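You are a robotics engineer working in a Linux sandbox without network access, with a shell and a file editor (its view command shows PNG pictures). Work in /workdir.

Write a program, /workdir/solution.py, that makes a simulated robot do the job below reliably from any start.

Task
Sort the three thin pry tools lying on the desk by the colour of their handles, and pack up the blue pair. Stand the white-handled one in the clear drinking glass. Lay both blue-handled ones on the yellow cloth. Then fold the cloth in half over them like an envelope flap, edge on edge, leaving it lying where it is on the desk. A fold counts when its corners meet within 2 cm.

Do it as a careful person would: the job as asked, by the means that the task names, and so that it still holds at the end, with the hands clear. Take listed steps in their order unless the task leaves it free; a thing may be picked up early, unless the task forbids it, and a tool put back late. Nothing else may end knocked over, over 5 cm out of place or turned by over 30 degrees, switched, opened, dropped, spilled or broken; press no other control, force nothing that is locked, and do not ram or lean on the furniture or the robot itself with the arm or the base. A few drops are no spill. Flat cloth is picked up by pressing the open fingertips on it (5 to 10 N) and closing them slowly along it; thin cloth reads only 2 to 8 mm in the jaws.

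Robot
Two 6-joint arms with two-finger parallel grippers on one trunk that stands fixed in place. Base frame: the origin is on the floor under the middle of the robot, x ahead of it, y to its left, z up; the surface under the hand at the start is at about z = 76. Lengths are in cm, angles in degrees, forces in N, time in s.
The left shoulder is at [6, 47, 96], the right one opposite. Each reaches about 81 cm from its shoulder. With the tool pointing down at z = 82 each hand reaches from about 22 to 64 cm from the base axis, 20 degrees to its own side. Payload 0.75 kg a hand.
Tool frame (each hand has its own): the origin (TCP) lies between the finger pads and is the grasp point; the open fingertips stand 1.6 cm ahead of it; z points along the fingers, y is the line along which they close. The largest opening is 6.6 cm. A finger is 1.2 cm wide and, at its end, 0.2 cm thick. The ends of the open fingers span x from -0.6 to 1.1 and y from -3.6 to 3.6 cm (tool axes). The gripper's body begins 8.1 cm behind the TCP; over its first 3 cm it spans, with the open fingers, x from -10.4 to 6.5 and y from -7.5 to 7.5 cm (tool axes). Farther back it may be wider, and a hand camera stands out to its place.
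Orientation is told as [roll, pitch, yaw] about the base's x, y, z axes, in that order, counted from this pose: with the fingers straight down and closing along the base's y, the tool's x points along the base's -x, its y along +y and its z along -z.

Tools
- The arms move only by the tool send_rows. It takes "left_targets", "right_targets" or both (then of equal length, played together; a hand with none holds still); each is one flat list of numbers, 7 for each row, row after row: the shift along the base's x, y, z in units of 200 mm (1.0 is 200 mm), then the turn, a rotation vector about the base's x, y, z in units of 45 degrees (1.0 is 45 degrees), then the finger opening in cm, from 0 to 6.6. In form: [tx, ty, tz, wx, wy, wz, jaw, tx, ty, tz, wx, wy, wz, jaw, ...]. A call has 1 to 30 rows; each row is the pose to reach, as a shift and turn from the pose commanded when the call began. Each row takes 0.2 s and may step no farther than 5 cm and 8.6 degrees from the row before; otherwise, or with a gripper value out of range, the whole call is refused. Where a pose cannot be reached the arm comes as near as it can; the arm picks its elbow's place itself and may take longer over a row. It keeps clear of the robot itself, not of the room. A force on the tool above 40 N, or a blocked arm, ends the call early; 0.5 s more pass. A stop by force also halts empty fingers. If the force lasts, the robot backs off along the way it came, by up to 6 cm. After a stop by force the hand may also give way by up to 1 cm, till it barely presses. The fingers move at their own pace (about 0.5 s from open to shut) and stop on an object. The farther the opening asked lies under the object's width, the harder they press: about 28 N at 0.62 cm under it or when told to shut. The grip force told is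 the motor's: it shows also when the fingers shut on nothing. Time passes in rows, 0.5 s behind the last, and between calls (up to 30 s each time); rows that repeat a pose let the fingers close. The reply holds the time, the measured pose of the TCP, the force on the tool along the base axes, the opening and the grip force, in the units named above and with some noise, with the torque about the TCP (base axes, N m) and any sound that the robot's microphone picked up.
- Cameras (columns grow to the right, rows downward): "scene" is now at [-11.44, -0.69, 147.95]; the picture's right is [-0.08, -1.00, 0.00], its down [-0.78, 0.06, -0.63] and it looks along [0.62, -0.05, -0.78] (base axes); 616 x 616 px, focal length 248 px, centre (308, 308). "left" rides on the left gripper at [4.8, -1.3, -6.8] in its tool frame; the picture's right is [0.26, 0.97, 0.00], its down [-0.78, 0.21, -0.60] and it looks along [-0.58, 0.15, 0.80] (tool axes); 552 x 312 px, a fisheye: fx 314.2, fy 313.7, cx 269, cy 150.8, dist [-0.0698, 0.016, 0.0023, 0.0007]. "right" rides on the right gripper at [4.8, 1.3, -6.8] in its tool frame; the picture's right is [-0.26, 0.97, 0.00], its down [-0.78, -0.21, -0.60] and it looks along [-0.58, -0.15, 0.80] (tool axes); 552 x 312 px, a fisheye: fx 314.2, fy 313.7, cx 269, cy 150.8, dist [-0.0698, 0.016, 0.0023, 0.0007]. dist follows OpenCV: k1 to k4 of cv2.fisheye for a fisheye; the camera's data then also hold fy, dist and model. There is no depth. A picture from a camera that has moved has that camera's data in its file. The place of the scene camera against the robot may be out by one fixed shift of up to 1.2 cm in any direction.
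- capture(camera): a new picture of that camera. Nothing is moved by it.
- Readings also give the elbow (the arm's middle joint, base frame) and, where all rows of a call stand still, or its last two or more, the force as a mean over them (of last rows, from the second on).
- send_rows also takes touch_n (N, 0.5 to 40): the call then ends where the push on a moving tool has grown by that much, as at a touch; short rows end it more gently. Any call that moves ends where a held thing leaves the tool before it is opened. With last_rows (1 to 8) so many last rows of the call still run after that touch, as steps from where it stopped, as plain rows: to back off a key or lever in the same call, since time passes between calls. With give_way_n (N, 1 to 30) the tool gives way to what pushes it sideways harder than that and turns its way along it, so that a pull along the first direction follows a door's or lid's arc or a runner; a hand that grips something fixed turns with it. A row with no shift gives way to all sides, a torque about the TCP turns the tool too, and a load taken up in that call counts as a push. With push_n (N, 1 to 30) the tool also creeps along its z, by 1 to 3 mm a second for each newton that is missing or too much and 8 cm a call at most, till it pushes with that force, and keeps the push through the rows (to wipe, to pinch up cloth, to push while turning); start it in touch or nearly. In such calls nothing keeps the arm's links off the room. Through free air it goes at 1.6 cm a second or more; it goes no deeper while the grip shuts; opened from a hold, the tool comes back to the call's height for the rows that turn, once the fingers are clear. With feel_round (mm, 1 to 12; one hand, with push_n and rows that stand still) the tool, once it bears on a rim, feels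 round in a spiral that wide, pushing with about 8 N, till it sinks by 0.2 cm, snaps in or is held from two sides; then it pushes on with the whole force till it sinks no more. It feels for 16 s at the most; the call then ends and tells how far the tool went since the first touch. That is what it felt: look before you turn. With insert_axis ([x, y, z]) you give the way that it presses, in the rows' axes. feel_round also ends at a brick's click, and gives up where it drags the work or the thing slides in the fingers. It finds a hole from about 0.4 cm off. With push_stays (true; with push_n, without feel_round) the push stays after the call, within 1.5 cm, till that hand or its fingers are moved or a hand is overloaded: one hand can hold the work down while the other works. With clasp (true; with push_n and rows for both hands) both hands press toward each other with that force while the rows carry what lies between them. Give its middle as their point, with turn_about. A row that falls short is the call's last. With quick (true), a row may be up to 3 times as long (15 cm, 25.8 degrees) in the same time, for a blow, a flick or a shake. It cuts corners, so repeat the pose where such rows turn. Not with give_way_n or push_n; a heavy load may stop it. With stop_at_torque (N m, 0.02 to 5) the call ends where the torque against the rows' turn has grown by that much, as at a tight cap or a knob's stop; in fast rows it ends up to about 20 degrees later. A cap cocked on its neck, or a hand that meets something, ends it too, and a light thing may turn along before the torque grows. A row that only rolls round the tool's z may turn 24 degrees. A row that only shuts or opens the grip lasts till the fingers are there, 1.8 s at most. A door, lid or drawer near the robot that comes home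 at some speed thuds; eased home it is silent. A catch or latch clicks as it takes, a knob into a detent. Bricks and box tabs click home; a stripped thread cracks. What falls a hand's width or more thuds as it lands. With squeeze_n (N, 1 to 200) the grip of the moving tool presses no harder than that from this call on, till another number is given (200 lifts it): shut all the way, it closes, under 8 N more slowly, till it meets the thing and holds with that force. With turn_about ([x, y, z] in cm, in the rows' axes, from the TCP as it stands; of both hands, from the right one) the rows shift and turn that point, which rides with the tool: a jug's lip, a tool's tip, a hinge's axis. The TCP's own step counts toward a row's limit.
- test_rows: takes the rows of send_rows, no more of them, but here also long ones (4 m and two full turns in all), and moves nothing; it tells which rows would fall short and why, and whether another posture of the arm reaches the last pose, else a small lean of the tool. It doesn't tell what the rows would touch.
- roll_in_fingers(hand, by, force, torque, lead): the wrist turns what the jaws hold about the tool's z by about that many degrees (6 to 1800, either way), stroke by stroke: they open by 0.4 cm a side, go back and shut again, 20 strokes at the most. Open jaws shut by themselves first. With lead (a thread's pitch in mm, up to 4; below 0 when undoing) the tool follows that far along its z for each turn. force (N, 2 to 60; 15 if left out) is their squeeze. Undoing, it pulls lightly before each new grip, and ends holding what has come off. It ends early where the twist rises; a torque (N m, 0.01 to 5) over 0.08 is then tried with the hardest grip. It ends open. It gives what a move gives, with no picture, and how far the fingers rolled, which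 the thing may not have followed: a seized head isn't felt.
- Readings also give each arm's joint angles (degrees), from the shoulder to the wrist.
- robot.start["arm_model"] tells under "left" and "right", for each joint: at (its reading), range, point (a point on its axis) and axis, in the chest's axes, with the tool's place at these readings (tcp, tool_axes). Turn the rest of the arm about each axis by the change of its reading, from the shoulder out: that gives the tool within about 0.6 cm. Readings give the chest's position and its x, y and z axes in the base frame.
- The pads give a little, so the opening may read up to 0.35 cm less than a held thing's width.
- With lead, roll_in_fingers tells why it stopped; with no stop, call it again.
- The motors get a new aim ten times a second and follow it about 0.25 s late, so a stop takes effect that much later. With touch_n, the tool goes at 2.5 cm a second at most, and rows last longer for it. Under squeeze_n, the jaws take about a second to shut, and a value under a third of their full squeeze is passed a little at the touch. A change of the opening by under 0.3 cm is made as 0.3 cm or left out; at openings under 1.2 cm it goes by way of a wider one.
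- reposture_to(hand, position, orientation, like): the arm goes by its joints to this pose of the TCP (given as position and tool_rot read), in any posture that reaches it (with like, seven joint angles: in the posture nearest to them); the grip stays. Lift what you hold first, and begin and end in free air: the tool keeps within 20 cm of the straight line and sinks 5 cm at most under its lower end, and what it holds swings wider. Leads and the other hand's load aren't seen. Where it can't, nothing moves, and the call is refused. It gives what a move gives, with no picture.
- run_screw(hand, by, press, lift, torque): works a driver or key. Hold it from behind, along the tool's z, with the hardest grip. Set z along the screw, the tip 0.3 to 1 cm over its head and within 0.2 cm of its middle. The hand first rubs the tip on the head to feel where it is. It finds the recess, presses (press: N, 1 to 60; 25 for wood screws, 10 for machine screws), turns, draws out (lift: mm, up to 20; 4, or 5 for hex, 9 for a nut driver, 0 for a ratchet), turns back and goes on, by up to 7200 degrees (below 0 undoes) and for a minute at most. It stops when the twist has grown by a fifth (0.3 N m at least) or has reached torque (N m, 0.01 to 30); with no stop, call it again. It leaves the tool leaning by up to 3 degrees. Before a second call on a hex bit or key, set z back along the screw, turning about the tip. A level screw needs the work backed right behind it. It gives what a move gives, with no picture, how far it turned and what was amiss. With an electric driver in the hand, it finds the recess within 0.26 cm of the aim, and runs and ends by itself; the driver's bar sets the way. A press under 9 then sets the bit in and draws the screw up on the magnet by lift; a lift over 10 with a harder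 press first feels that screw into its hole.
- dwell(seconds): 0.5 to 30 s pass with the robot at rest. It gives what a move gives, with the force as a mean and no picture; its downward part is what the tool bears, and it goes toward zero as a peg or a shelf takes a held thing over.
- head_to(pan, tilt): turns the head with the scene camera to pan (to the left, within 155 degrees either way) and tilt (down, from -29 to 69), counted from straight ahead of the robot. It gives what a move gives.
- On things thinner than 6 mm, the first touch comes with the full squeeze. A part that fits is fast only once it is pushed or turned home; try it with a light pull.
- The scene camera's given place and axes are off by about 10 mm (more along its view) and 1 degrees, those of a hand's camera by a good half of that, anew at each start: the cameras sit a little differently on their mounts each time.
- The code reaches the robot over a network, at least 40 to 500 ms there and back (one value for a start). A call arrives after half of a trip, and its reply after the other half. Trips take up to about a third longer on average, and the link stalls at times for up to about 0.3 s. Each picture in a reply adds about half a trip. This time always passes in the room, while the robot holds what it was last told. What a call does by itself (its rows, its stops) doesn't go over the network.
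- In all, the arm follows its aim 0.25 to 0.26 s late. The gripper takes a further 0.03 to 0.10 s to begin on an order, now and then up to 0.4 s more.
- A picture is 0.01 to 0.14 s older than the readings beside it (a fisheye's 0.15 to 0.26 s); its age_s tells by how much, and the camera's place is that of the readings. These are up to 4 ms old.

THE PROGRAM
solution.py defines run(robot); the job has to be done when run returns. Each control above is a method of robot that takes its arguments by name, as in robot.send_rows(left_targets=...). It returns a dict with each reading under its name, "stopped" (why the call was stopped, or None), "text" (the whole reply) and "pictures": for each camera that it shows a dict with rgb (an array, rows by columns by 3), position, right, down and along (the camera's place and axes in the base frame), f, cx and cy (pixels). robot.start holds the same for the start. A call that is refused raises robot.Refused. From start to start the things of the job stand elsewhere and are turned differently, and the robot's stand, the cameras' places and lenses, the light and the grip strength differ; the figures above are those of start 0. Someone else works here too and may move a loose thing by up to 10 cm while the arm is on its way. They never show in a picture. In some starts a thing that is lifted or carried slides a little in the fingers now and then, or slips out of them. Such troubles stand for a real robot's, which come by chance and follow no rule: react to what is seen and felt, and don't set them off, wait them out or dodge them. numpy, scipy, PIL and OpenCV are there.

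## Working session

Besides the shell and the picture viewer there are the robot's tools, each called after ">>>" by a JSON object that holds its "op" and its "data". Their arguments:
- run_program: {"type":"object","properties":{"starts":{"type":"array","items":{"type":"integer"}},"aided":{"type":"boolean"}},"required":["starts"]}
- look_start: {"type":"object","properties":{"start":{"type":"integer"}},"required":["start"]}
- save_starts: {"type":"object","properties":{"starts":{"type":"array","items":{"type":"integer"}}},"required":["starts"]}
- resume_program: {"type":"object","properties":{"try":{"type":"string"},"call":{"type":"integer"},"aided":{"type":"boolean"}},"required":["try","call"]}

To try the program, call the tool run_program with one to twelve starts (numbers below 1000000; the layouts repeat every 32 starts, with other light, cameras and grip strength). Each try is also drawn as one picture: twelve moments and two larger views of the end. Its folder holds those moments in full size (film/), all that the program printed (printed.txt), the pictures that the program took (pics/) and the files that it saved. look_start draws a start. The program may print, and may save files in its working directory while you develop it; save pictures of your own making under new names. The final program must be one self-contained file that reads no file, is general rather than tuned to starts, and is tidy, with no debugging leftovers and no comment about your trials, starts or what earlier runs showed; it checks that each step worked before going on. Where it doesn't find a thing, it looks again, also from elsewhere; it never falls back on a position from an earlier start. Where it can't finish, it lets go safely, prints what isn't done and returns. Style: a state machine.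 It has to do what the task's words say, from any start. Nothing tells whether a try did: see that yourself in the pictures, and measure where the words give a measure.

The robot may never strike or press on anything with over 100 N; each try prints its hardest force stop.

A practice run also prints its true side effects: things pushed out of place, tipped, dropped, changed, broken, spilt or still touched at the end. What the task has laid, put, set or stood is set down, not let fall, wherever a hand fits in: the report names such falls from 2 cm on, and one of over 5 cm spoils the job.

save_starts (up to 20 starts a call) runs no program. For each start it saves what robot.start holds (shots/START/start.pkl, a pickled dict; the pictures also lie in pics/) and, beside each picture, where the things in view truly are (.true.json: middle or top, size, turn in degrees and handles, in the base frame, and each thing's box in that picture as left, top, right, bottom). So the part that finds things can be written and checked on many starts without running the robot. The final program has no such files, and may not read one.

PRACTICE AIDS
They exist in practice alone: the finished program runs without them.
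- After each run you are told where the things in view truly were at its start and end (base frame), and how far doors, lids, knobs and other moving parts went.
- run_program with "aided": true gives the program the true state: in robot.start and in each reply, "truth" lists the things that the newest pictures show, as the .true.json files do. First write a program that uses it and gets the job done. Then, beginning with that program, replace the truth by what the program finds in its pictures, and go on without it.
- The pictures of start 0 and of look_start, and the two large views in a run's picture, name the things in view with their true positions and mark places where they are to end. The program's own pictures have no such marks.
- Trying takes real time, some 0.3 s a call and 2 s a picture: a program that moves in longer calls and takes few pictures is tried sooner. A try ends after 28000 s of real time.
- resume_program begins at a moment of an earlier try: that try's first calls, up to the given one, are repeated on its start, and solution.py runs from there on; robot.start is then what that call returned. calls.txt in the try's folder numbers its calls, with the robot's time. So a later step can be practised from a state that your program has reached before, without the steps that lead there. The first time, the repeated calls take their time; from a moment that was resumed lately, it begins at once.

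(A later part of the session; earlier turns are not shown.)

View /workdir/runs/004_start0/film.png

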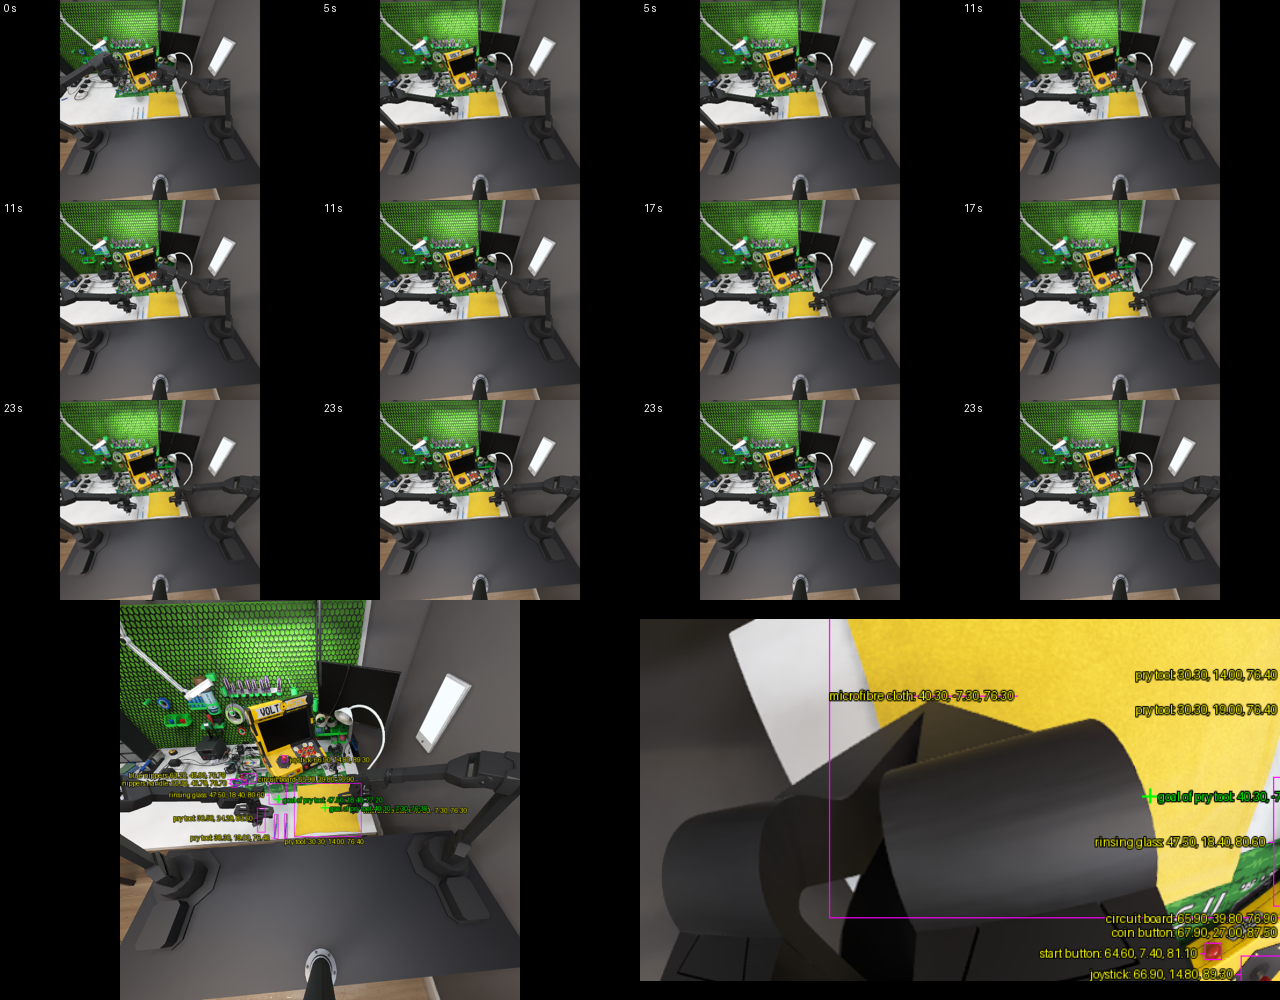

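```bash
cd /workdir && cat > dev/mont.py <<'E'
import sys, glob, cv2, numpy as np, os
def mont(files,out,cols=3,scale=1.0,crop=None):
    ims=[]
    for f in files:
        im=cv2.imread(f)
        if crop is not None and im.shape[0]==616: im=im[crop[0]:crop[1],crop[2]:crop[3]]
        k=min(552/im.shape[1],312/im.shape[0])*scale
        im=cv2.resize(im,None,fx=k,fy=k,interpolation=cv2.INTER_CUBIC if k>1 else cv2.INTER_AREA)
        c=np.zeros((int(312*scale)+1,int(552*scale)+1,3),np.uint8); c[:im.shape[0],:im.shape[1]]=im
        cv2.putText(c,os.path.basename(f)[:-4],(3,14),0,0.5,(0,0,255),1); ims.append(c)
    while len(ims)%cols: ims.append(np.zeros_like(ims[0]))
    cv2.imwrite(out,np.vstack([np.hstack(ims[i:i+cols]) for i in range(0,len(ims),cols)]))
if __name__=='__main__':
    mont(sys.argv[3:],'dev/a.png',int(sys.argv[1]),float(sys.argv[2]))
E
python3 dev/mont.py 3 1 runs/004_start0/pics/0{02,05,08,10,12,15}_left.png runs/004_start0/pics/0{18,20,30}_right.png
```

```text
(no output)
```

View /workdir/dev/a.png

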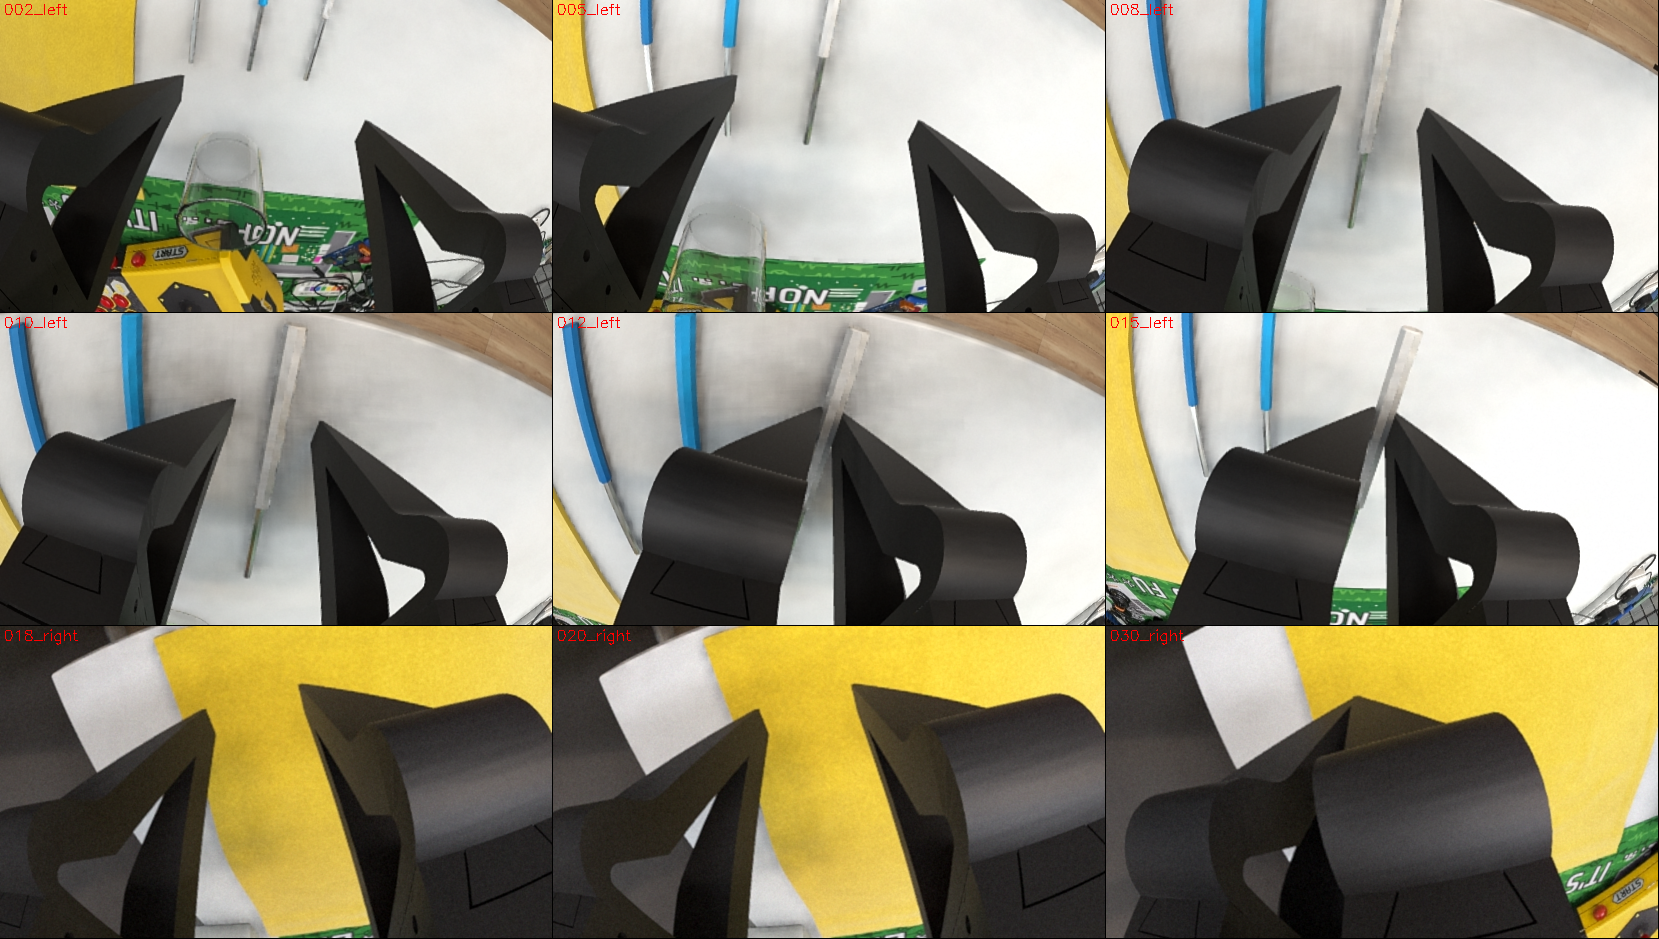

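```bash
cd /workdir && cat > dev/lib1.py <<'E'
import time, pickle, json
import numpy as np, cv2
from scipy.spatial.transform import Rotation as Rot
np.set_printoptions(precision=2, suppress=True, linewidth=200)
R0=np.diag([-1.,1,-1])
def rpy(r,p,y): return Rot.from_euler('xyz',[r,p,y],degrees=True).as_matrix()@R0
def rv(v): return Rot.from_rotvec(np.radians(v)).as_matrix()
def lg(R): return np.degrees(Rot.from_matrix(R).as_rotvec())
class B:
    def __init__(s,robot):
        s.r=robot; s.last=dict(robot.start); s.n=0
        s.jaw={h:min(6.6,s.last[h+'_finger_gap']) for h in ('left','right')}
        s.cp={h:s.pos(h) for h in s.jaw}; s.cR={h:s.rot(h) for h in s.jaw}
    def pos(s,h): return np.array(s.last[h+'_position'],float)
    def rot(s,h): return rpy(*s.last[h+'_tool_rot'])
    def show(s,h,tag=''):
        l=s.last
        for k in ([h] if h in s.jaw else s.jaw):
            print(f"{tag:8s} t={l['time_s']:.1f} {k[0]} p={l[k+'_position']} lag={s.pos(k)-s.cp[k]} r={l[k+'_tool_rot']} F={l.get(k+'_mean force',l[k+'_ft_force'])} gap={l[k+'_finger_gap']} ff={l[k+'_finger_force']} {l['stopped'] or ''}")
    def play(s,paths,**kw):
        N=max(len(p) for p in paths.values())
        for i in range(0,N,30):
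            a={}
            for h,P in paths.items():
                P=(P+[P[-1]]*(N-len(P)))[i:i+30]
                a[h+'_targets']=[float(x) for p,R,j in P for x in np.r_[(p-s.cp[h])/20,lg(R@s.cR[h].T)/45,j]]
                s.cp[h],s.cR[h],s.jaw[h]=P[-1]
            s.last=dict(s.r.send_rows(**a,**kw))
            if s.last['stopped']:
                print('STOP',s.last['stopped'])
                for h in paths: s.cp[h],s.cR[h]=s.pos(h),s.rot(h)
                break
    def line(s,h,p,R=None,jaw=None,speed=3.,turn=7.,n=None,frm=None):
        p0,Ra,j0=frm or (s.cp[h],s.cR[h],s.jaw[h])
        p=p0 if p is None else np.array(p,float); R=Ra if R is None else R; jaw=j0 if jaw is None else jaw
        w=lg(R@Ra.T)
        n=n or max(1,int(np.ceil(np.linalg.norm(p-p0)/speed)),int(np.ceil(np.linalg.norm(w)/turn)))
        return [(p0+(p-p0)*k/n,rv(w*k/n)@Ra,j0+(jaw-j0)*k/n) for k in range(1,n+1)]
    def go(s,h,p,R=None,jaw=None,hold=0,kw={},**k):
        P=s.line(h,p,R,jaw,**k); s.play({h:P+[P[-1]]*hold},**kw)
    def by(s,h,d,**k): s.go(h,s.cp[h]+d,**k)
    def cap(s,c,tag=''):
        r=s.r.capture(camera=c); s.truth=r.get('truth')
        pickle.dump({**s.last,**r},open(f'cap_{s.n:02d}_{tag}_{c}.pkl','wb')); s.n+=1
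        return r
    def cloth(s,tag=''):
        s.cap('scene',tag)
        for t in s.truth:
            if 'cloth' in t['name']: print('CLOTH',tag,t['own_corners'],'top',t['top_z'],'open',t['lies_open'],{k:v for k,v in t.items() if k not in('own_corners','top_z','lies_open','name','corners')}); return t
E
cat > dev/e2.py <<'E'
def run(robot):
    b=B(robot); h='right'
    b.go('left',[25,35,105],rpy(0,0,0))
    b.go(h,[27.0,-6.5,84],rpy(0,0,0),jaw=4); b.show(h)
    b.go(h,[27.0,-6.5,79.5],speed=1); b.show(h)
    for i in range(14):
        b.by(h,[0,0,-0.3],hold=2); b.show(h,'down')
    b.cap(h,'pressed')
    b.go(h,None,jaw=0,n=12,hold=3); b.show(h,'shut')
    b.cap(h,'shut'); b.cloth('shut')
    p0=np.array([27,-6.5,78.]); L=27
    for k,a in enumerate(np.linspace(0,np.pi,9)[1:]):
        p=p0+[L/2*(1-np.cos(a)),0,11*np.sin(a)+1.5*a/np.pi]
        b.go(h,p,speed=1.0); b.show(h,'arc'); b.cloth('arc')
    b.cap(h,'end')
    b.go(h,None,jaw=4,n=4,hold=1); b.cloth('open')
    b.by(h,[0,0,8],speed=1); b.cap(h,'up'); b.go(h,[30,-30,100]); b.cloth('end')
E
cat dev/lib1.py dev/e2.py > solution.py
```

```text
(no output)
```

>>> {"op": "run_program", "data": {"starts": [0], "aided": true}}

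```text
start 0: the program ran to its end; ended at 48 s after 44 calls; force stops 0; side effects: none; picture: runs/005_start0/film.png
truly, at the start (base frame, cm): pry tool middle [30.3, 24.0, 76.4], turned -90.0 degrees; beaker top [47.5, 18.4, 77.2], turned -120.0 degrees; pry tool middle [30.3, 19.0, 76.4], turned -90.0 degrees; microfibre cloth middle [40.3, -7.3, 76.3], its own corners [[23.8, 9.7, 76.3], [23.5, -22.7, 76.4], [55.8, -23.5, 76.5], [56.0, 8.7, 76.7]], 100% lying open; pry tool middle [30.3, 14.0, 76.4], turned -90.0 degrees; right desk area top [40.2, -7.2, 76.0], turned -90.0 degrees; rinsing glass middle [47.5, 18.4, 80.6], turned -120.0 degrees; task lamp switch middle [54.6, -26.2, 78.8], slid to 0.0 (shut 0.0, open 0.7); joystick middle [66.9, 14.8, 89.3], turned to -0.0 degrees (shut 0.0, open -12.0); coin button middle [67.9, 27.0, 87.5], slid to -0.0 (shut 0.0, open 0.3); start button middle [64.6, 7.4, 81.1], slid to -0.0 (shut 0.0, open 0.3); select button middle [67.5, 2.4, 81.1], slid to -0.0 (shut 0.0, open 0.3); b button middle [72.7, 3.9, 85.8], slid to -0.0 (shut 0.0, open 0.3); arcade control panel middle [72.1, 8.9, 85.3], turned to -0.0 degrees (shut 0.0, open 75.0); screen link lead middle [78.6, 31.4, 98.8]; a button middle [74.9, 0.8, 86.0], slid to -0.0 (shut 0.0, open 0.3)
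truly, at the end (base frame, cm): pry tool middle [30.3, 24.0, 76.4], turned -90.0 degrees; beaker top [47.5, 18.4, 77.2], turned -120.0 degrees; pry tool middle [30.3, 19.0, 76.4], turned -90.0 degrees; microfibre cloth middle [48.9, -7.2, 77.2], its own corners [[40.4, -5.9, 77.4], [41.3, -7.3, 76.3], [55.3, -23.5, 76.5], [54.8, 8.9, 76.8]], 42% lying open; pry tool middle [30.3, 14.0, 76.4], turned -90.0 degrees; right desk area top [40.2, -7.2, 76.0], turned -90.0 degrees; task lamp switch middle [54.6, -26.2, 78.8], slid to 0.0 (shut 0.0, open 0.7); rinsing glass middle [47.5, 18.4, 80.6], turned -120.0 degrees
truly, parts that move: task lamp switch slides from 0 (shut) to 7 (open) mm: 0 at the start, 0 to 0 on the way, 0 at the end; joystick turns from 0 (shut) to -12 (open) degrees: -0 at the start, -0 to -0 on the way, -0 at the end; coin button slides from 0 (shut) to 3 (open) mm: -0 at the start, -0 to -0 on the way, -0 at the end; start button slides from 0 (shut) to 3 (open) mm: -0 at the start, -0 to -0 on the way, -0 at the end; select button slides from 0 (shut) to 3 (open) mm: -0 at the start, -0 to -0 on the way, -0 at the end; b button slides from 0 (shut) to 3 (open) mm: -0 at the start, -0 to -0 on the way, -0 at the end; arcade control panel turns from 0 (shut) to 75 (open) degrees: -0 at the start, -0 to -0 on the way, -0 at the end; a button slides from 0 (shut) to 3 (open) mm: -0 at the start, -0 to -0 on the way, -0 at the end
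.1, -23.6, 76.5], [55.9, 8.8, 76.8]] top 77.5 open 0.98 {'centre': [40.2, -7.0, 76.3]}
arc      t=29.0 r p=[27.48, -7.3, 81.29] lag=[-0.55 -0.8  -1.11] r=[-1.6, 0.7, -0.2] F=[-2.8, -2.5, -9.0] gap=0.41 ff=28.1 
CLOTH arc [[22.4, 6.2, 76.3], [23.1, -21.0, 76.4], [55.3, -23.5, 76.5], [54.7, 8.9, 76.8]] top 80.8 open 0.96 {'centre': [39.8, -7.6, 76.7]}
arc      t=30.8 r p=[30.42, -7.13, 84.89] lag=[-0.53 -0.63 -1.26] r=[-1.4, 0.7, -0.3] F=[-1.4, -2.4, -8.6] gap=0.41 ff=28.2 
CLOTH arc [[23.1, 3.0, 76.3], [24.0, -17.5, 76.4], [55.2, -23.5, 76.5], [54.7, 8.9, 76.8]] top 84.5 open 0.88 {'centre': [40.4, -7.5, 77.3]}
arc      t=32.7 r p=[34.94, -6.73, 89.1] lag=[-0.39 -0.23  0.37] r=[0.4, -0.4, -0.3] F=[-13.0, -16.7, -2.4] gap=0.41 ff=28.4 
CLOTH arc [[27.3, -3.8, 76.3], [28.6, -10.6, 76.3], [55.2, -23.5, 76.5], [54.7, 8.9, 76.8]] top 88.6 open 0.73 {'centre': [41.9, -7.3, 78.5]}
arc      t=34.6 r p=[40.14, -6.73, 90.08] lag=[-0.36 -0.23  0.33] r=[0.3, -0.3, -0.2] F=[-16.4, -17.9, -3.2] gap=0.41 ff=28.3 
CLOTH arc [[33.1, -6.6, 76.3], [34.0, -7.4, 76.4], [55.3, -23.5, 76.5], [54.7, 8.9, 76.8]] top 89.6 open 0.61 {'centre': [43.7, -7.3, 78.8]}
arc      t=36.5 r p=[45.29, -6.68, 89.29] lag=[-0.38 -0.18  0.19] r=[0.2, -0.2, -0.3] F=[-21.4, -21.1, -3.5] gap=0.41 ff=27.6 
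CLOTH arc [[37.3, -6.2, 76.4], [37.9, -6.8, 76.3], [55.3, -23.5, 76.5], [54.8, 8.8, 76.8]] top 88.8 open 0.52 {'centre': [45.7, -7.3, 78.7]}
arc      t=38.4 r p=[49.83, -6.56, 87.26] lag=[-0.22 -0.06  0.36] r=[0.5, -0.4, -0.3] F=[-15.7, -14.1, -1.0] gap=0.41 ff=27.6 
CLOTH arc [[40.4, -6.0, 76.4], [41.3, -7.3, 76.3], [55.3, -23.5, 76.5], [54.8, 8.8, 76.8]] top 86.8 open 0.42 {'centre': [48.3, -7.2, 78.0]}
arc      t=39.4 r p=[49.95, -6.63, 87.08] lag=[-3.02 -0.13  3.56] r=[0.5, -0.4, -0.3] F=[2.4, 3.2, 4.2] gap=0.41 ff=27.8 
CLOTH arc [[40.4, -6.0, 76.5], [41.3, -7.3, 76.3], [55.3, -23.5, 76.5], [54.8, 8.8, 76.8]] top 86.6 open 0.42 {'centre': [48.3, -7.2, 77.9]}
arc      t=41.1 r p=[50.77, -6.71, 82.62] lag=[-3.23 -0.21  3.12] r=[0.1, 0.0, -0.3] F=[-9.0, -6.9, 2.8] gap=0.41 ff=28.3 
CLOTH arc [[40.5, -6.0, 76.9], [41.4, -7.2, 76.3], [55.3, -23.5, 76.5], [54.8, 8.9, 76.8]] top 82.2 open 0.42 {'centre': [48.7, -7.2, 77.2]}
CLOTH open [[40.5, -6.0, 77.2], [41.3, -7.3, 76.3], [55.3, -23.5, 76.5], [54.8, 8.9, 76.8]] top 81.1 open 0.42 {'centre': [48.7, -7.2, 77.1]}
CLOTH end [[40.4, -5.9, 77.4], [41.3, -7.3, 76.3], [55.3, -23.5, 76.5], [54.8, 8.9, 76.8]] top 83.5 open 0.42 {'centre': [48.9, -7.2, 77.2]}
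```

```bash
cd /workdir; cat runs/005_start0/printed.txt | cut -c1-200 | head -24; cat > dev/mont.py <<'E'
import sys, glob, cv2, numpy as np, os
def mont(files,out,cols=3,scale=1.0,crop=(255,385,205,435)):
    ims=[]
    for f in files:
        im=cv2.imread(f)
        if crop is not None and im.shape[0]==616: im=im[crop[0]:crop[1],crop[2]:crop[3]]
        k=min(552/im.shape[1],312/im.shape[0])*scale
        im=cv2.resize(im,None,fx=k,fy=k,interpolation=cv2.INTER_CUBIC if k>1 else cv2.INTER_AREA)
        c=np.zeros((int(312*scale)+1,int(552*scale)+1,3),np.uint8); c[:im.shape[0],:im.shape[1]]=im
        cv2.putText(c,os.path.basename(f)[:-4],(3,14),0,0.5,(0,0,255),1); ims.append(c)
    while len(ims)%cols: ims.append(np.zeros_like(ims[0]))
    cv2.imwrite(out,np.vstack([np.hstack(ims[i:i+cols]) for i in range(0,len(ims),cols)]))
if __name__=='__main__':
    mont(sys.argv[3:],'dev/a.png',int(sys.argv[1]),float(sys.argv[2]))
E
python3 dev/mont.py 4 0.8 $(ls runs/005_start0/pics/*.png | grep -v 000_)
```

```text
         t=3.9 r p=[27.07, -6.68, 84.57] lag=[ 0.07 -0.18  0.57] r=[0.4, -0.3, 0.1] F=[4.3, 7.2, 3.0] gap=4.0 ff=0.0 
         t=5.5 r p=[27.03, -6.57, 80.53] lag=[ 0.03 -0.07  1.03] r=[1.0, -0.6, -0.1] F=[2.8, 4.1, 5.8] gap=4.0 ff=0.0 
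down     t=6.6 r p=[27.01, -6.56, 80.14] lag=[ 0.01 -0.06  0.94] r=[0.9, -0.6, 0.0] F=[1.98, 3.85, 5.72] gap=4.0 ff=0.0 
down     t=7.8 r p=[27.02, -6.59, 79.83] lag=[ 0.02 -0.09  0.93] r=[1.0, -0.6, 0.0] F=[2.99, 4.29, 5.35] gap=4.0 ff=0.1 
down     t=9.0 r p=[26.99, -6.56, 79.53] lag=[-0.01 -0.06  0.93] r=[1.0, -0.6, 0.0] F=[2.53, 4.05, 5.3] gap=4.0 ff=0.1 
down     t=10.2 r p=[27.02, -6.58, 79.25] lag=[ 0.02 -0.08  0.95] r=[0.9, -0.6, 0.0] F=[2.22, 3.78, 5.23] gap=4.0 ff=0.0 
down     t=11.4 r p=[27.01, -6.58, 78.97] lag=[ 0.01 -0.08  0.97] r=[0.9, -0.6, 0.0] F=[2.45, 4.34, 5.37] gap=4.0 ff=0.1 
down     t=12.6 r p=[27.02, -6.59, 78.69] lag=[ 0.02 -0.09  0.99] r=[0.9, -0.6, 0.0] F=[2.89, 4.48, 5.29] gap=4.0 ff=0.0 
down     t=13.8 r p=[27.01, -6.58, 78.38] lag=[ 0.01 -0.08  0.98] r=[0.9, -0.6, 0.0] F=[2.61, 4.27, 5.07] gap=4.0 ff=0.1 
down     t=15.0 r p=[26.99, -6.59, 78.08] lag=[-0.01 -0.09  0.98] r=[0.9, -0.6, 0.0] F=[2.56, 3.7, 5.08] gap=4.0 ff=0.0 
down     t=16.2 r p=[27.02, -6.57, 77.88] lag=[ 0.02 -0.07  1.08] r=[1.0, -0.7, 0.0] F=[1.9, 2.4, 6.6] gap=4.0 ff=0.1 
down     t=17.4 r p=[27.04, -6.52, 77.83] lag=[ 0.04 -0.02  1.33] r=[1.1, -0.7, 0.0] F=[1.09, 0.88, 10.3] gap=4.0 ff=0.3 
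down     t=18.6 r p=[27.06, -6.49, 77.81] lag=[0.06 0.01 1.61] r=[1.2, -0.8, 0.0] F=[-1.86, -4.24, 13.77] gap=4.03 ff=1.0 
down     t=19.8 r p=[27.12, -6.34, 77.81] lag=[0.12 0.16 1.91] r=[1.7, -1.0, 0.0] F=[-0.9, -2.78, 18.39] gap=4.03 ff=1.2 
down     t=21.0 r p=[27.14, -6.3, 77.8] lag=[0.14 0.2  2.2 ] r=[1.9, -1.1, 0.0] F=[-1.06, -2.09, 21.48] gap=4.03 ff=1.8 
down     t=22.1 r p=[27.22, -6.17, 77.79] lag=[0.22 0.33 2.49] r=[2.2, -1.3, -0.1] F=[-2.36, -5.85, 25.51] gap=4.07 ff=1.7 
shut     t=26.1 r p=[27.31, -6.14, 77.7] lag=[0.31 0.36 2.4 ] r=[2.3, -1.4, -0.1] F=[-2.79, -7.0, 23.45] gap=0.7 ff=17.1 
CLOTH shut [[23.6, 8.4, 76.3], [23.1, -20.2, 76.4], [55.1, -23.6, 76.5], [55.9, 8.8, 76.8]] top 77.5 open 0.98 {'centre': [40.2, -7.0, 76.3]}
arc      t=29.0 r p=[27.48, -7.3, 81.29] lag=[-0.55 -0.8  -1.11] r=[-1.6, 0.7, -0.2] F=[-2.8, -2.5, -9.0] gap=0.41 ff=28.1 
CLOTH arc [[22.4, 6.2, 76.3], [23.1, -21.0, 76.4], [55.3, -23.5, 76.5], [54.7, 8.9, 76.8]] top 80.8 open 0.96 {'centre': [39.8, -7.6, 76.7]}
arc      t=30.8 r p=[30.42, -7.13, 84.89] lag=[-0.53 -0.63 -1.26] r=[-1.4, 0.7, -0.3] F=[-1.4, -2.4, -8.6] gap=0.41 ff=28.2 
CLOTH arc [[23.1, 3.0, 76.3], [24.0, -17.5, 76.4], [55.2, -23.5, 76.5], [54.7, 8.9, 76.8]] top 84.5 open 0.88 {'centre': [40.4, -7.5, 77.3]}
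arc      t=32.7 r p=[34.94, -6.73, 89.1] lag=[-0.39 -0.23  0.37] r=[0.4, -0.4, -0.3] F=[-13.0, -16.7, -2.4] gap=0.41 ff=28.4 
CLOTH arc [[27.3, -3.8, 76.3], [28.6, -10.6, 76.3], [55.2, -23.5, 76.5], [54.7, 8.9, 76.8]] top 88.6 open 0.73 {'centre': [41.9, -7.3, 78.5]}
```

View /workdir/dev/a.png

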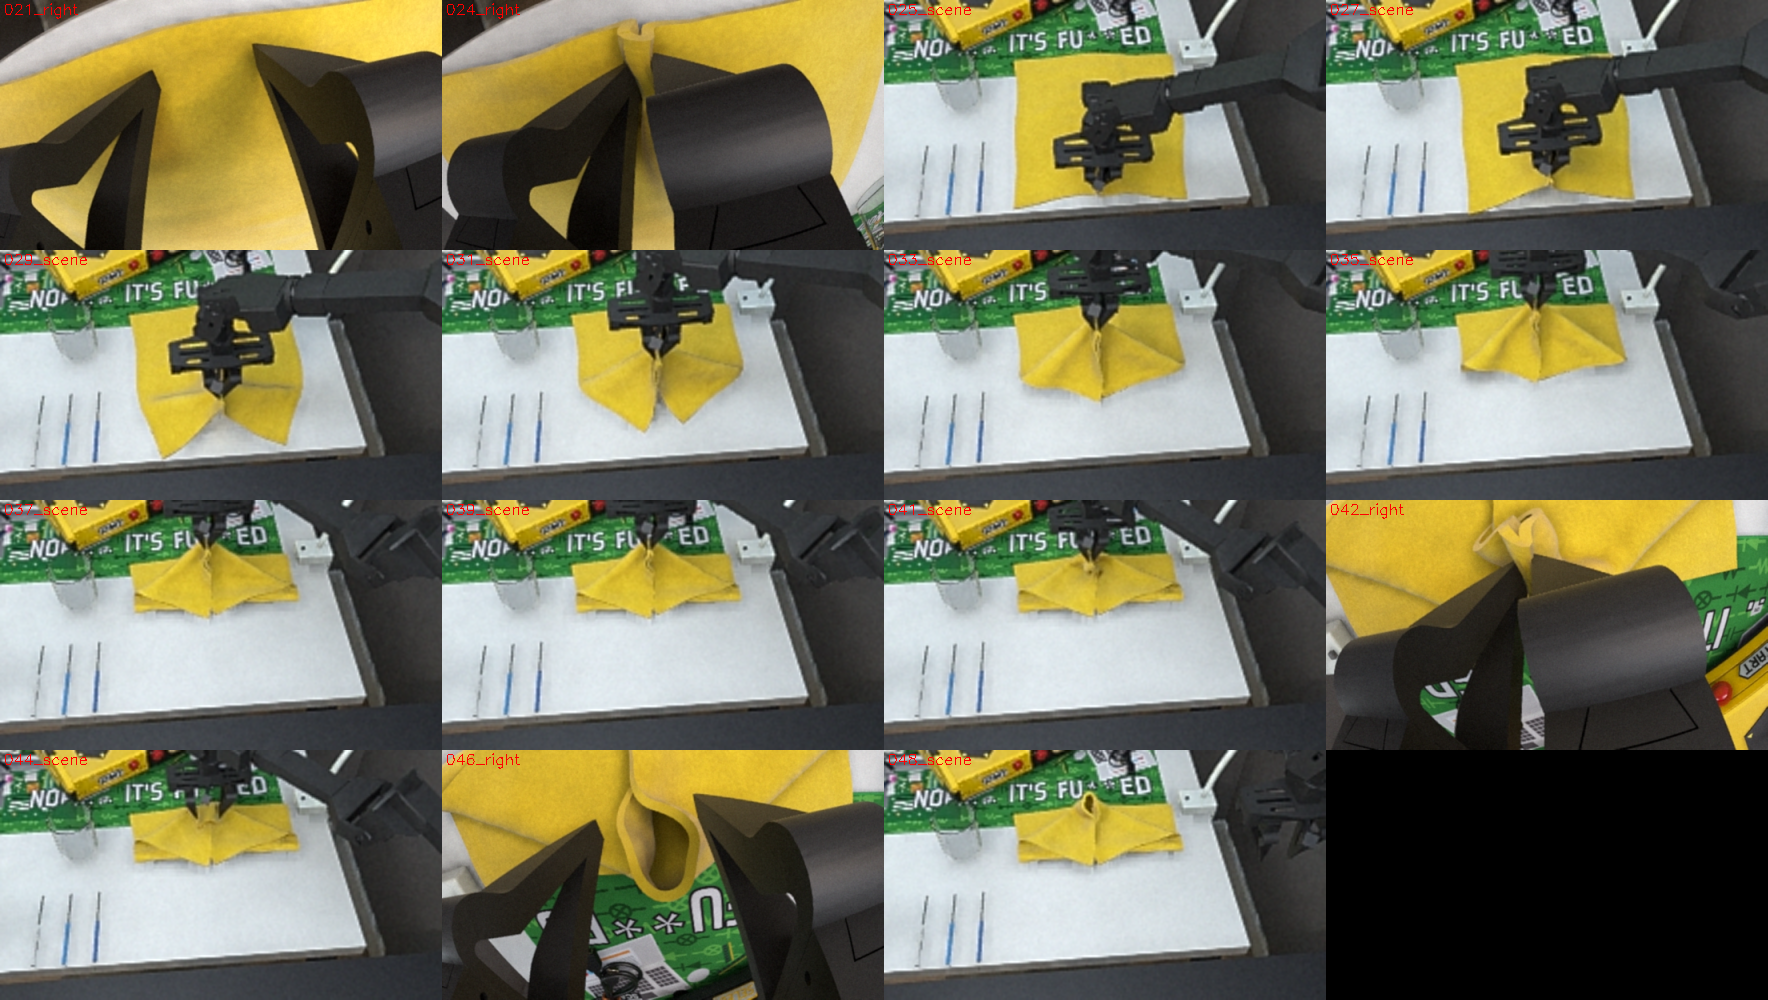

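```bash
cd /workdir && cat > dev/e3.py <<'E'
def run(robot):
    b=B(robot); h='right'
    b.go('right',[32,-8,92],rpy(0,0,0),jaw=3)
    # left camera looks toward -y
    b.go('left',[32,26,100],rpy(0,0,-60))
    b.go('left',[32,20,100],rv([0,0,-80])@rpy(0,-45,0)); b.show('both'); b.cap('left','side')
    b.go('right',None,rpy(0,0,90),jaw=3); b.cap('left','front'); b.cap('scene')
    b.go('right',None,rpy(0,0,-90),jaw=0); b.cap('left','back'); b.cap('scene')
    b.go('right',[40,-8,86],rpy(0,-45,0),jaw=3); b.cap('left','tilt'); b.cap('scene')
    b.go('left',[30,30,105],rpy(0,0,0))
    b.go('right',[40,-15,100],rpy(0,-40,-20),jaw=6.6); b.cap('right','lamp')
    b.go('right',[42,-5,100],rv([0,0,-45])@rpy(0,-40,0),jaw=6.6); b.cap('right','lamp')
    b.go('right',[42,-25,98],rv([0,0,0])@rpy(0,-30,0),jaw=6.6); b.cap('right','lamp')
    b.go('right',[48,-20,86],rv([0,0,-20])@rpy(0,-15,0),jaw=6.6); b.cap('right','lamp')
    b.go('right',[30,-20,100],rpy(0,0,0),jaw=6.6); b.cap('scene')
    import os
    print(os.getcwd(), os.listdir('/workdir'))
E
cat dev/lib1.py dev/e3.py > solution.py
```

```text
(no output)
```

>>> {"op": "run_program", "data": {"starts": [0]}}

```text
start 0: the program ran to its end; ended at 33 s after 24 calls; force stops 0; side effects: none; picture: runs/006_start0/film.png
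truly, at the start (base frame, cm): pry tool middle [30.3, 24.0, 76.4], turned -90.0 degrees; beaker top [47.5, 18.4, 77.2], turned -120.0 degrees; pry tool middle [30.3, 19.0, 76.4], turned -90.0 degrees; microfibre cloth middle [40.3, -7.3, 76.3], its own corners [[23.8, 9.7, 76.3], [23.5, -22.7, 76.4], [55.8, -23.5, 76.5], [56.0, 8.7, 76.7]], 100% lying open; pry tool middle [30.3, 14.0, 76.4], turned -90.0 degrees; right desk area top [40.2, -7.2, 76.0], turned -90.0 degrees; rinsing glass middle [47.5, 18.4, 80.6], turned -120.0 degrees; task lamp switch middle [54.6, -26.2, 78.8], slid to 0.0 (shut 0.0, open 0.7); joystick middle [66.9, 14.8, 89.3], turned to -0.0 degrees (shut 0.0, open -12.0); coin button middle [67.9, 27.0, 87.5], slid to -0.0 (shut 0.0, open 0.3); start button middle [64.6, 7.4, 81.1], slid to -0.0 (shut 0.0, open 0.3); select button middle [67.5, 2.4, 81.1], slid to -0.0 (shut 0.0, open 0.3); b button middle [72.7, 3.9, 85.8], slid to -0.0 (shut 0.0, open 0.3); arcade control panel middle [72.1, 8.9, 85.3], turned to -0.0 degrees (shut 0.0, open 75.0); screen link lead middle [78.6, 31.4, 98.8]; a button middle [74.9, 0.8, 86.0], slid to -0.0 (shut 0.0, open 0.3)
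truly, at the end (base frame, cm): pry tool middle [30.3, 24.0, 76.4], turned -90.0 degrees; beaker top [47.5, 18.4, 77.2], turned -120.0 degrees; pry tool middle [30.3, 19.0, 76.4], turned -90.0 degrees; microfibre cloth middle [40.3, -7.3, 76.3], its own corners [[23.8, 9.7, 76.3], [23.5, -22.7, 76.4], [55.8, -23.5, 76.5], [56.0, 8.7, 76.7]], 100% lying open; pry tool middle [30.3, 14.0, 76.4], turned -90.0 degrees; right desk area top [40.2, -7.2, 76.0], turned -90.0 degrees; rinsing glass middle [47.5, 18.4, 80.6], turned -120.0 degrees; joystick middle [66.9, 14.8, 89.3], turned to -0.0 degrees (shut 0.0, open -12.0)
truly, parts that move: task lamp switch slides from 0 (shut) to 7 (open) mm: 0 at the start, 0 to 0 on the way, 0 at the end; joystick turns from 0 (shut) to -12 (open) degrees: -0 at the start, -0 to -0 on the way, -0 at the end; coin button slides from 0 (shut) to 3 (open) mm: -0 at the start, -0 to -0 on the way, -0 at the end; start button slides from 0 (shut) to 3 (open) mm: -0 at the start, -0 to -0 on the way, -0 at the end; select button slides from 0 (shut) to 3 (open) mm: -0 at the start, -0 to -0 on the way, -0 at the end; b button slides from 0 (shut) to 3 (open) mm: -0 at the start, -0 to -0 on the way, -0 at the end; arcade control panel turns from 0 (shut) to 75 (open) degrees: -0 at the start, -0 to -0 on the way, -0 at the end; a button slides from 0 (shut) to 3 (open) mm: -0 at the start, -0 to -0 on the way, -0 at the end
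         t=6.1 l p=[31.93, 19.97, 99.91] lag=[-0.07 -0.03 -0.09] r=[-1.8, -44.8, -79.4] F=[11.1, -6.3, 2.3] gap=6.59 ff=0.0 
         t=6.1 r p=[31.9, -8.17, 91.34] lag=[-0.1  -0.17 -0.66] r=[-1.0, 0.6, -0.2] F=[8.7, 14.0, -0.9] gap=3.0 ff=0.0 
/workdir/runs/006_start0 ['shots', 'solution.py', 'dev', 'pics', 'start0', 'runs']
```

```bash
cd /workdir; python3 - <<'E'
import sys,glob; sys.path.insert(0,'dev')
from mont import mont
mont([f for f in sorted(glob.glob('runs/006_start0/pics/*.png')) if '000_' not in f],'dev/a.png',3,1.15,crop=(150,380,190,520))
E
```

```text
(no output)
```

View /workdir/dev/a.png

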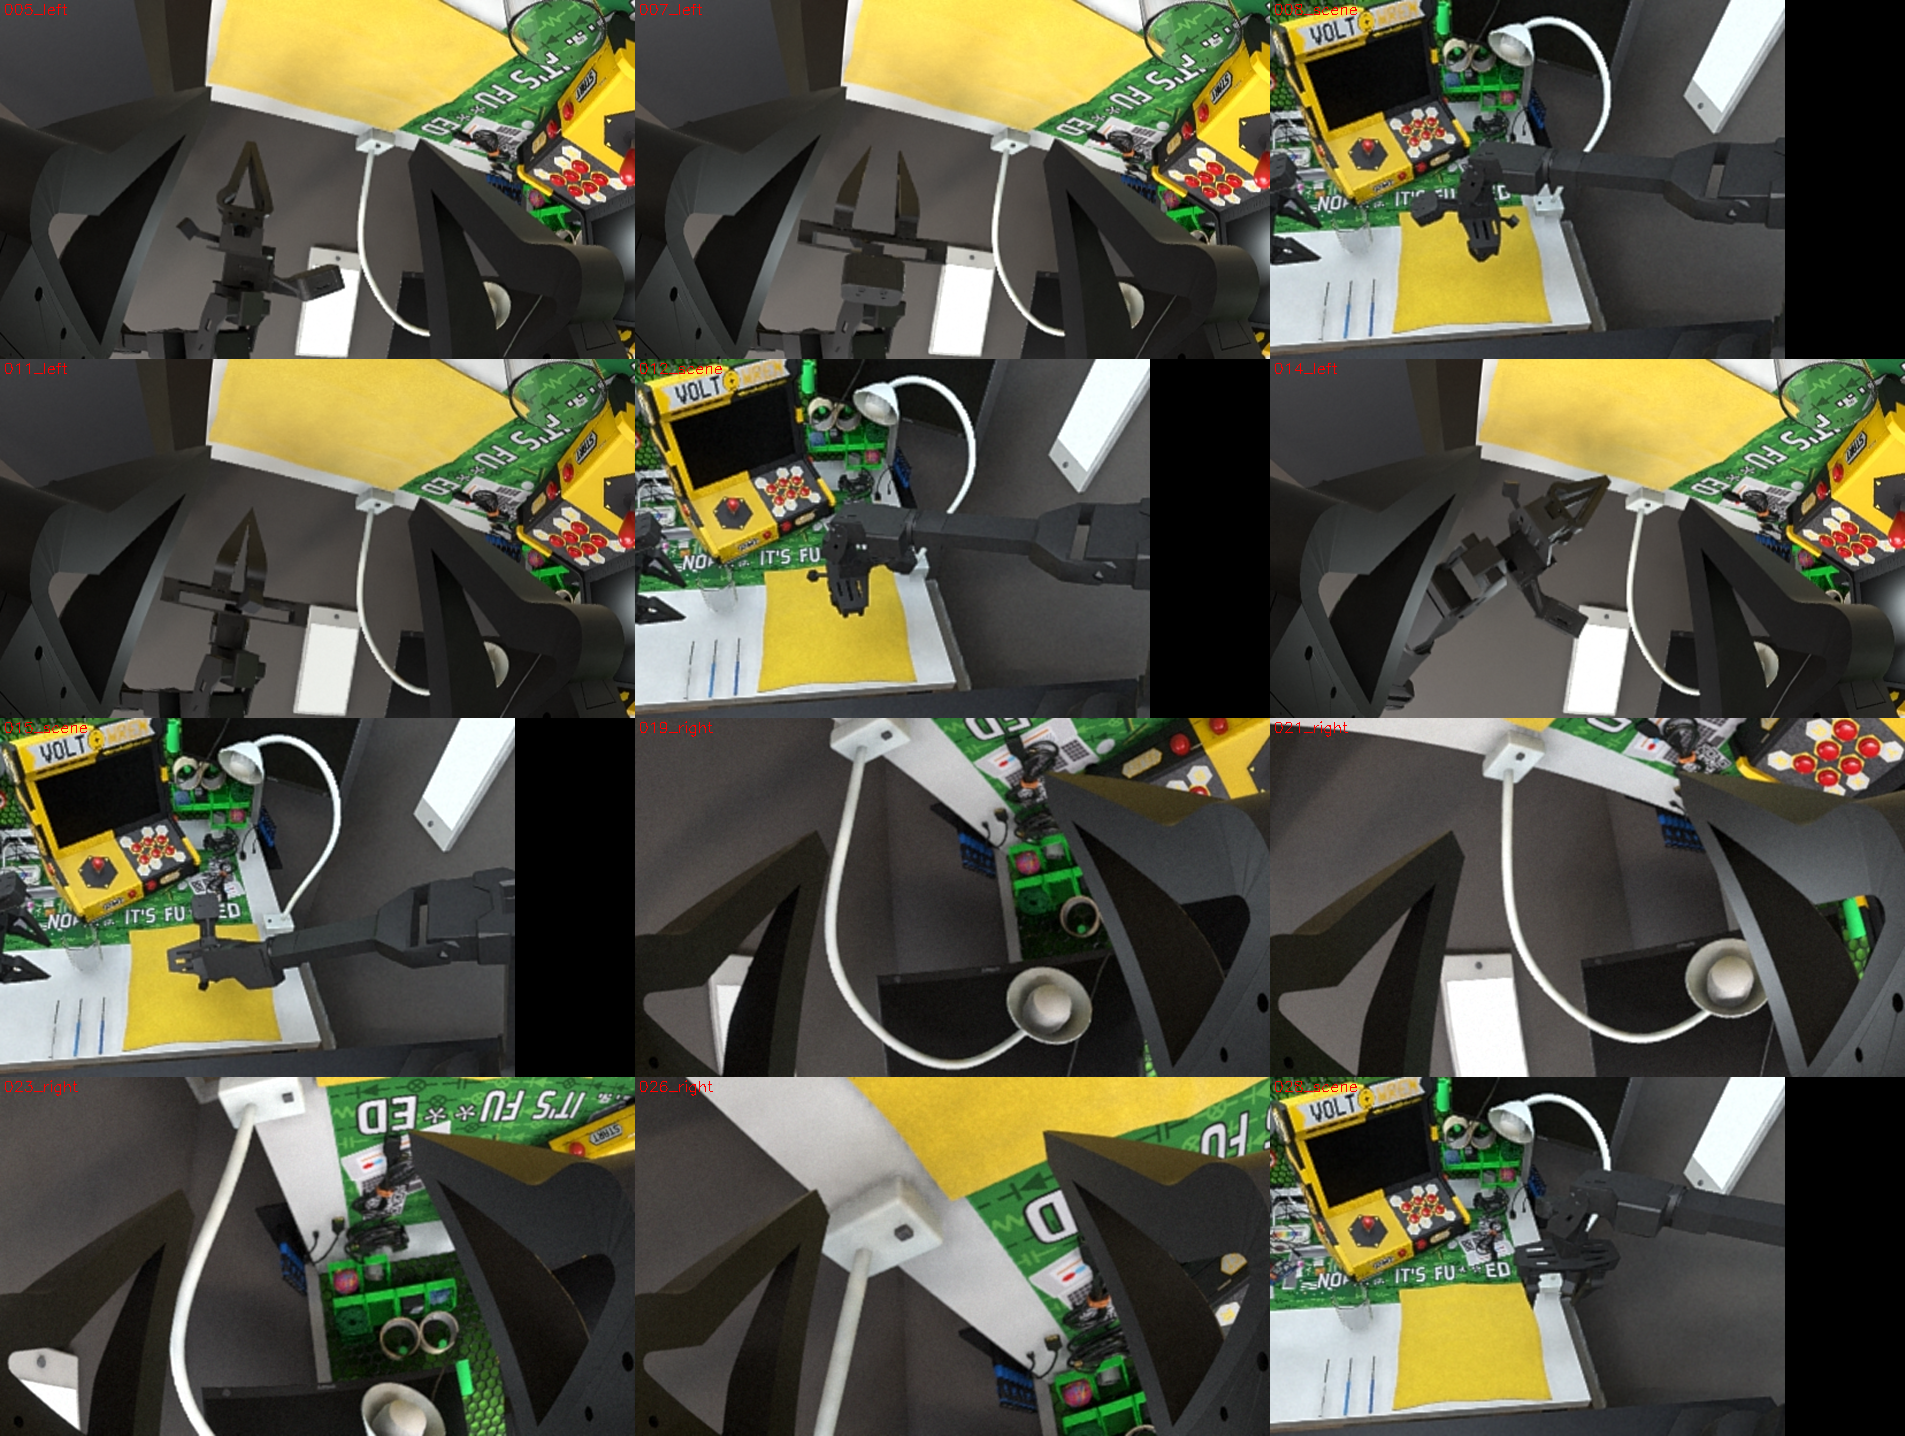

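```bash
cd /workdir && cat >> dev/lib1.py <<'E'
import os
def ticket():
    for i in range(100):
        try: os.mkdir(f'/workdir/dev/tick/{i}'); return i
        except FileExistsError: pass
def unit(v): v=np.array(v,float); return v/np.linalg.norm(v)
def lean(az,tilt,spin=0):
    "fingers point toward azimuth az, tilted from vertical; camera on the trailing side"
    return rv([0,0,az])@rpy(0,-tilt,0)@rv([0,0,spin])
def press(b,h,force=7,step=0.3,maxn=14):
    b.by(h,[0,0,-step],hold=2); f0=b.last[h+'_mean force'][2]; lag0=b.pos(h)[2]-b.cp[h][2]
    for i in range(maxn):
        b.by(h,[0,0,-step],hold=2); f=b.last[h+'_mean force'][2]; lag=b.pos(h)[2]-b.cp[h][2]
        if f-f0>force-1.5: break
        if lag-lag0<0.08: f0=min(f,f0+0.5); lag0=lag
    b.show(h,'pressed'); print('   press f',round(f-f0,1),'lag',round(lag-lag0,2),'steps',i)
def tipdrop(R):
    "height of the TCP over the lowest fingertip point"
    return max(-(R@np.array([x,0,1.6]))[2] for x in (-0.1,0.4))
def pinch(b,h,xy,R,jaw=2.5,force=7,z=76.25):
    tip=R@np.array([0,0,1.6]); p=np.array([xy[0]-tip[0],xy[1]-tip[1],z+tipdrop(R)])
    b.go(h,p+[0,0,7],R,jaw=jaw); b.go(h,p+[0,0,2],speed=1.5)
    e=p-b.pos(h); b.go(h,b.cp[h]+[e[0],e[1],e[2]+0.9],speed=0.5)
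    press(b,h,force); b.cap(h,'pressed')
    b.go(h,None,jaw=0,n=8,hold=3); b.show(h,'shut'); b.cap(h,'shut')
def carry(b,h,xy,R,height,zend,over=0,speed=1.0):
    tip=R@np.array([0,0,1.6]); p1=np.array([xy[0]-tip[0],xy[1]-tip[1],zend+tipdrop(R)])
    p0=b.pos(h); Ra=b.cR[h]; w=lg(R@Ra.T); P=[]
    n=int(np.linalg.norm(p1-p0)*1.5/speed)
    for k in range(1,n+1):
        s=k/n; u=0.5*s+0.25*(1-np.cos(np.pi*s))
        P.append((p0+(p1-p0)*u+[0,0,height*np.sin(np.pi*s)**0.8+0.01 if k<n else 0],rv(w*u)@Ra,0))
    for i in range(3):
        b.play({h:P[i*n//3:(i+1)*n//3]}); b.show(h,'carry'); b.cloth('carry')
    e=p1-b.pos(h); b.go(h,b.cp[h]+e,speed=0.5); b.show(h,'there'); b.cap(h,'there')
def err(t):
    c=np.array(t['own_corners']); print('ERR left',(c[3]-c[0])[:2],'right',(c[2]-c[1])[:2], np.linalg.norm(c[3]-c[0]).round(1),np.linalg.norm(c[2]-c[1]).round(1))
E
cat > dev/e4.py <<'E'
PAR=[dict(d=3,jaw=2.5,H=6,t1=45,az1=45,t2=30,az2=0),dict(d=3,jaw=2.5,H=12,t1=45,az1=45,t2=30,az2=0),dict(d=2.2,jaw=2.0,H=8,t1=45,az1=45,t2=30,az2=0)]
def run(robot):
    k=ticket(); q=PAR[k]; print(k,q)
    b=B(robot); h='right'
    b.go('left',[25,40,105],rpy(0,0,0))
    c=np.array(b.cloth()['own_corners'])[:,:2]; d=q['d']/2**.5
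    pinch(b,h,c[3]+[-d,-d],lean(45,42),q['jaw'])
    c=np.array(b.cloth()['own_corners'])[:,:2]
    carry(b,h,c[0]+[d,-d],lean(q['az1'],q['t1']),q['H'],77.6)
    b.go(h,None,jaw=3,n=4,hold=1); b.cap(h,'open'); b.by(h,[0,0,8],speed=1.5); b.cap(h,'up')
    b.go(h,[30,-30,100],rpy(0,0,0)); t=b.cloth('first'); err(t); c=np.array(t['own_corners'])[:,:2]
    u=unit(unit(c[3]-c[2])+unit(c[1]-c[2]))
    b.go(h,np.r_[c[2]-[8,0],92],rpy(0,0,0),jaw=6.6); b.cap(h,'second')
E
cat dev/lib1.py dev/e4.py > solution.py; rm -rf dev/tick; mkdir -m 777 dev/tick
```

```text
(no output)
```

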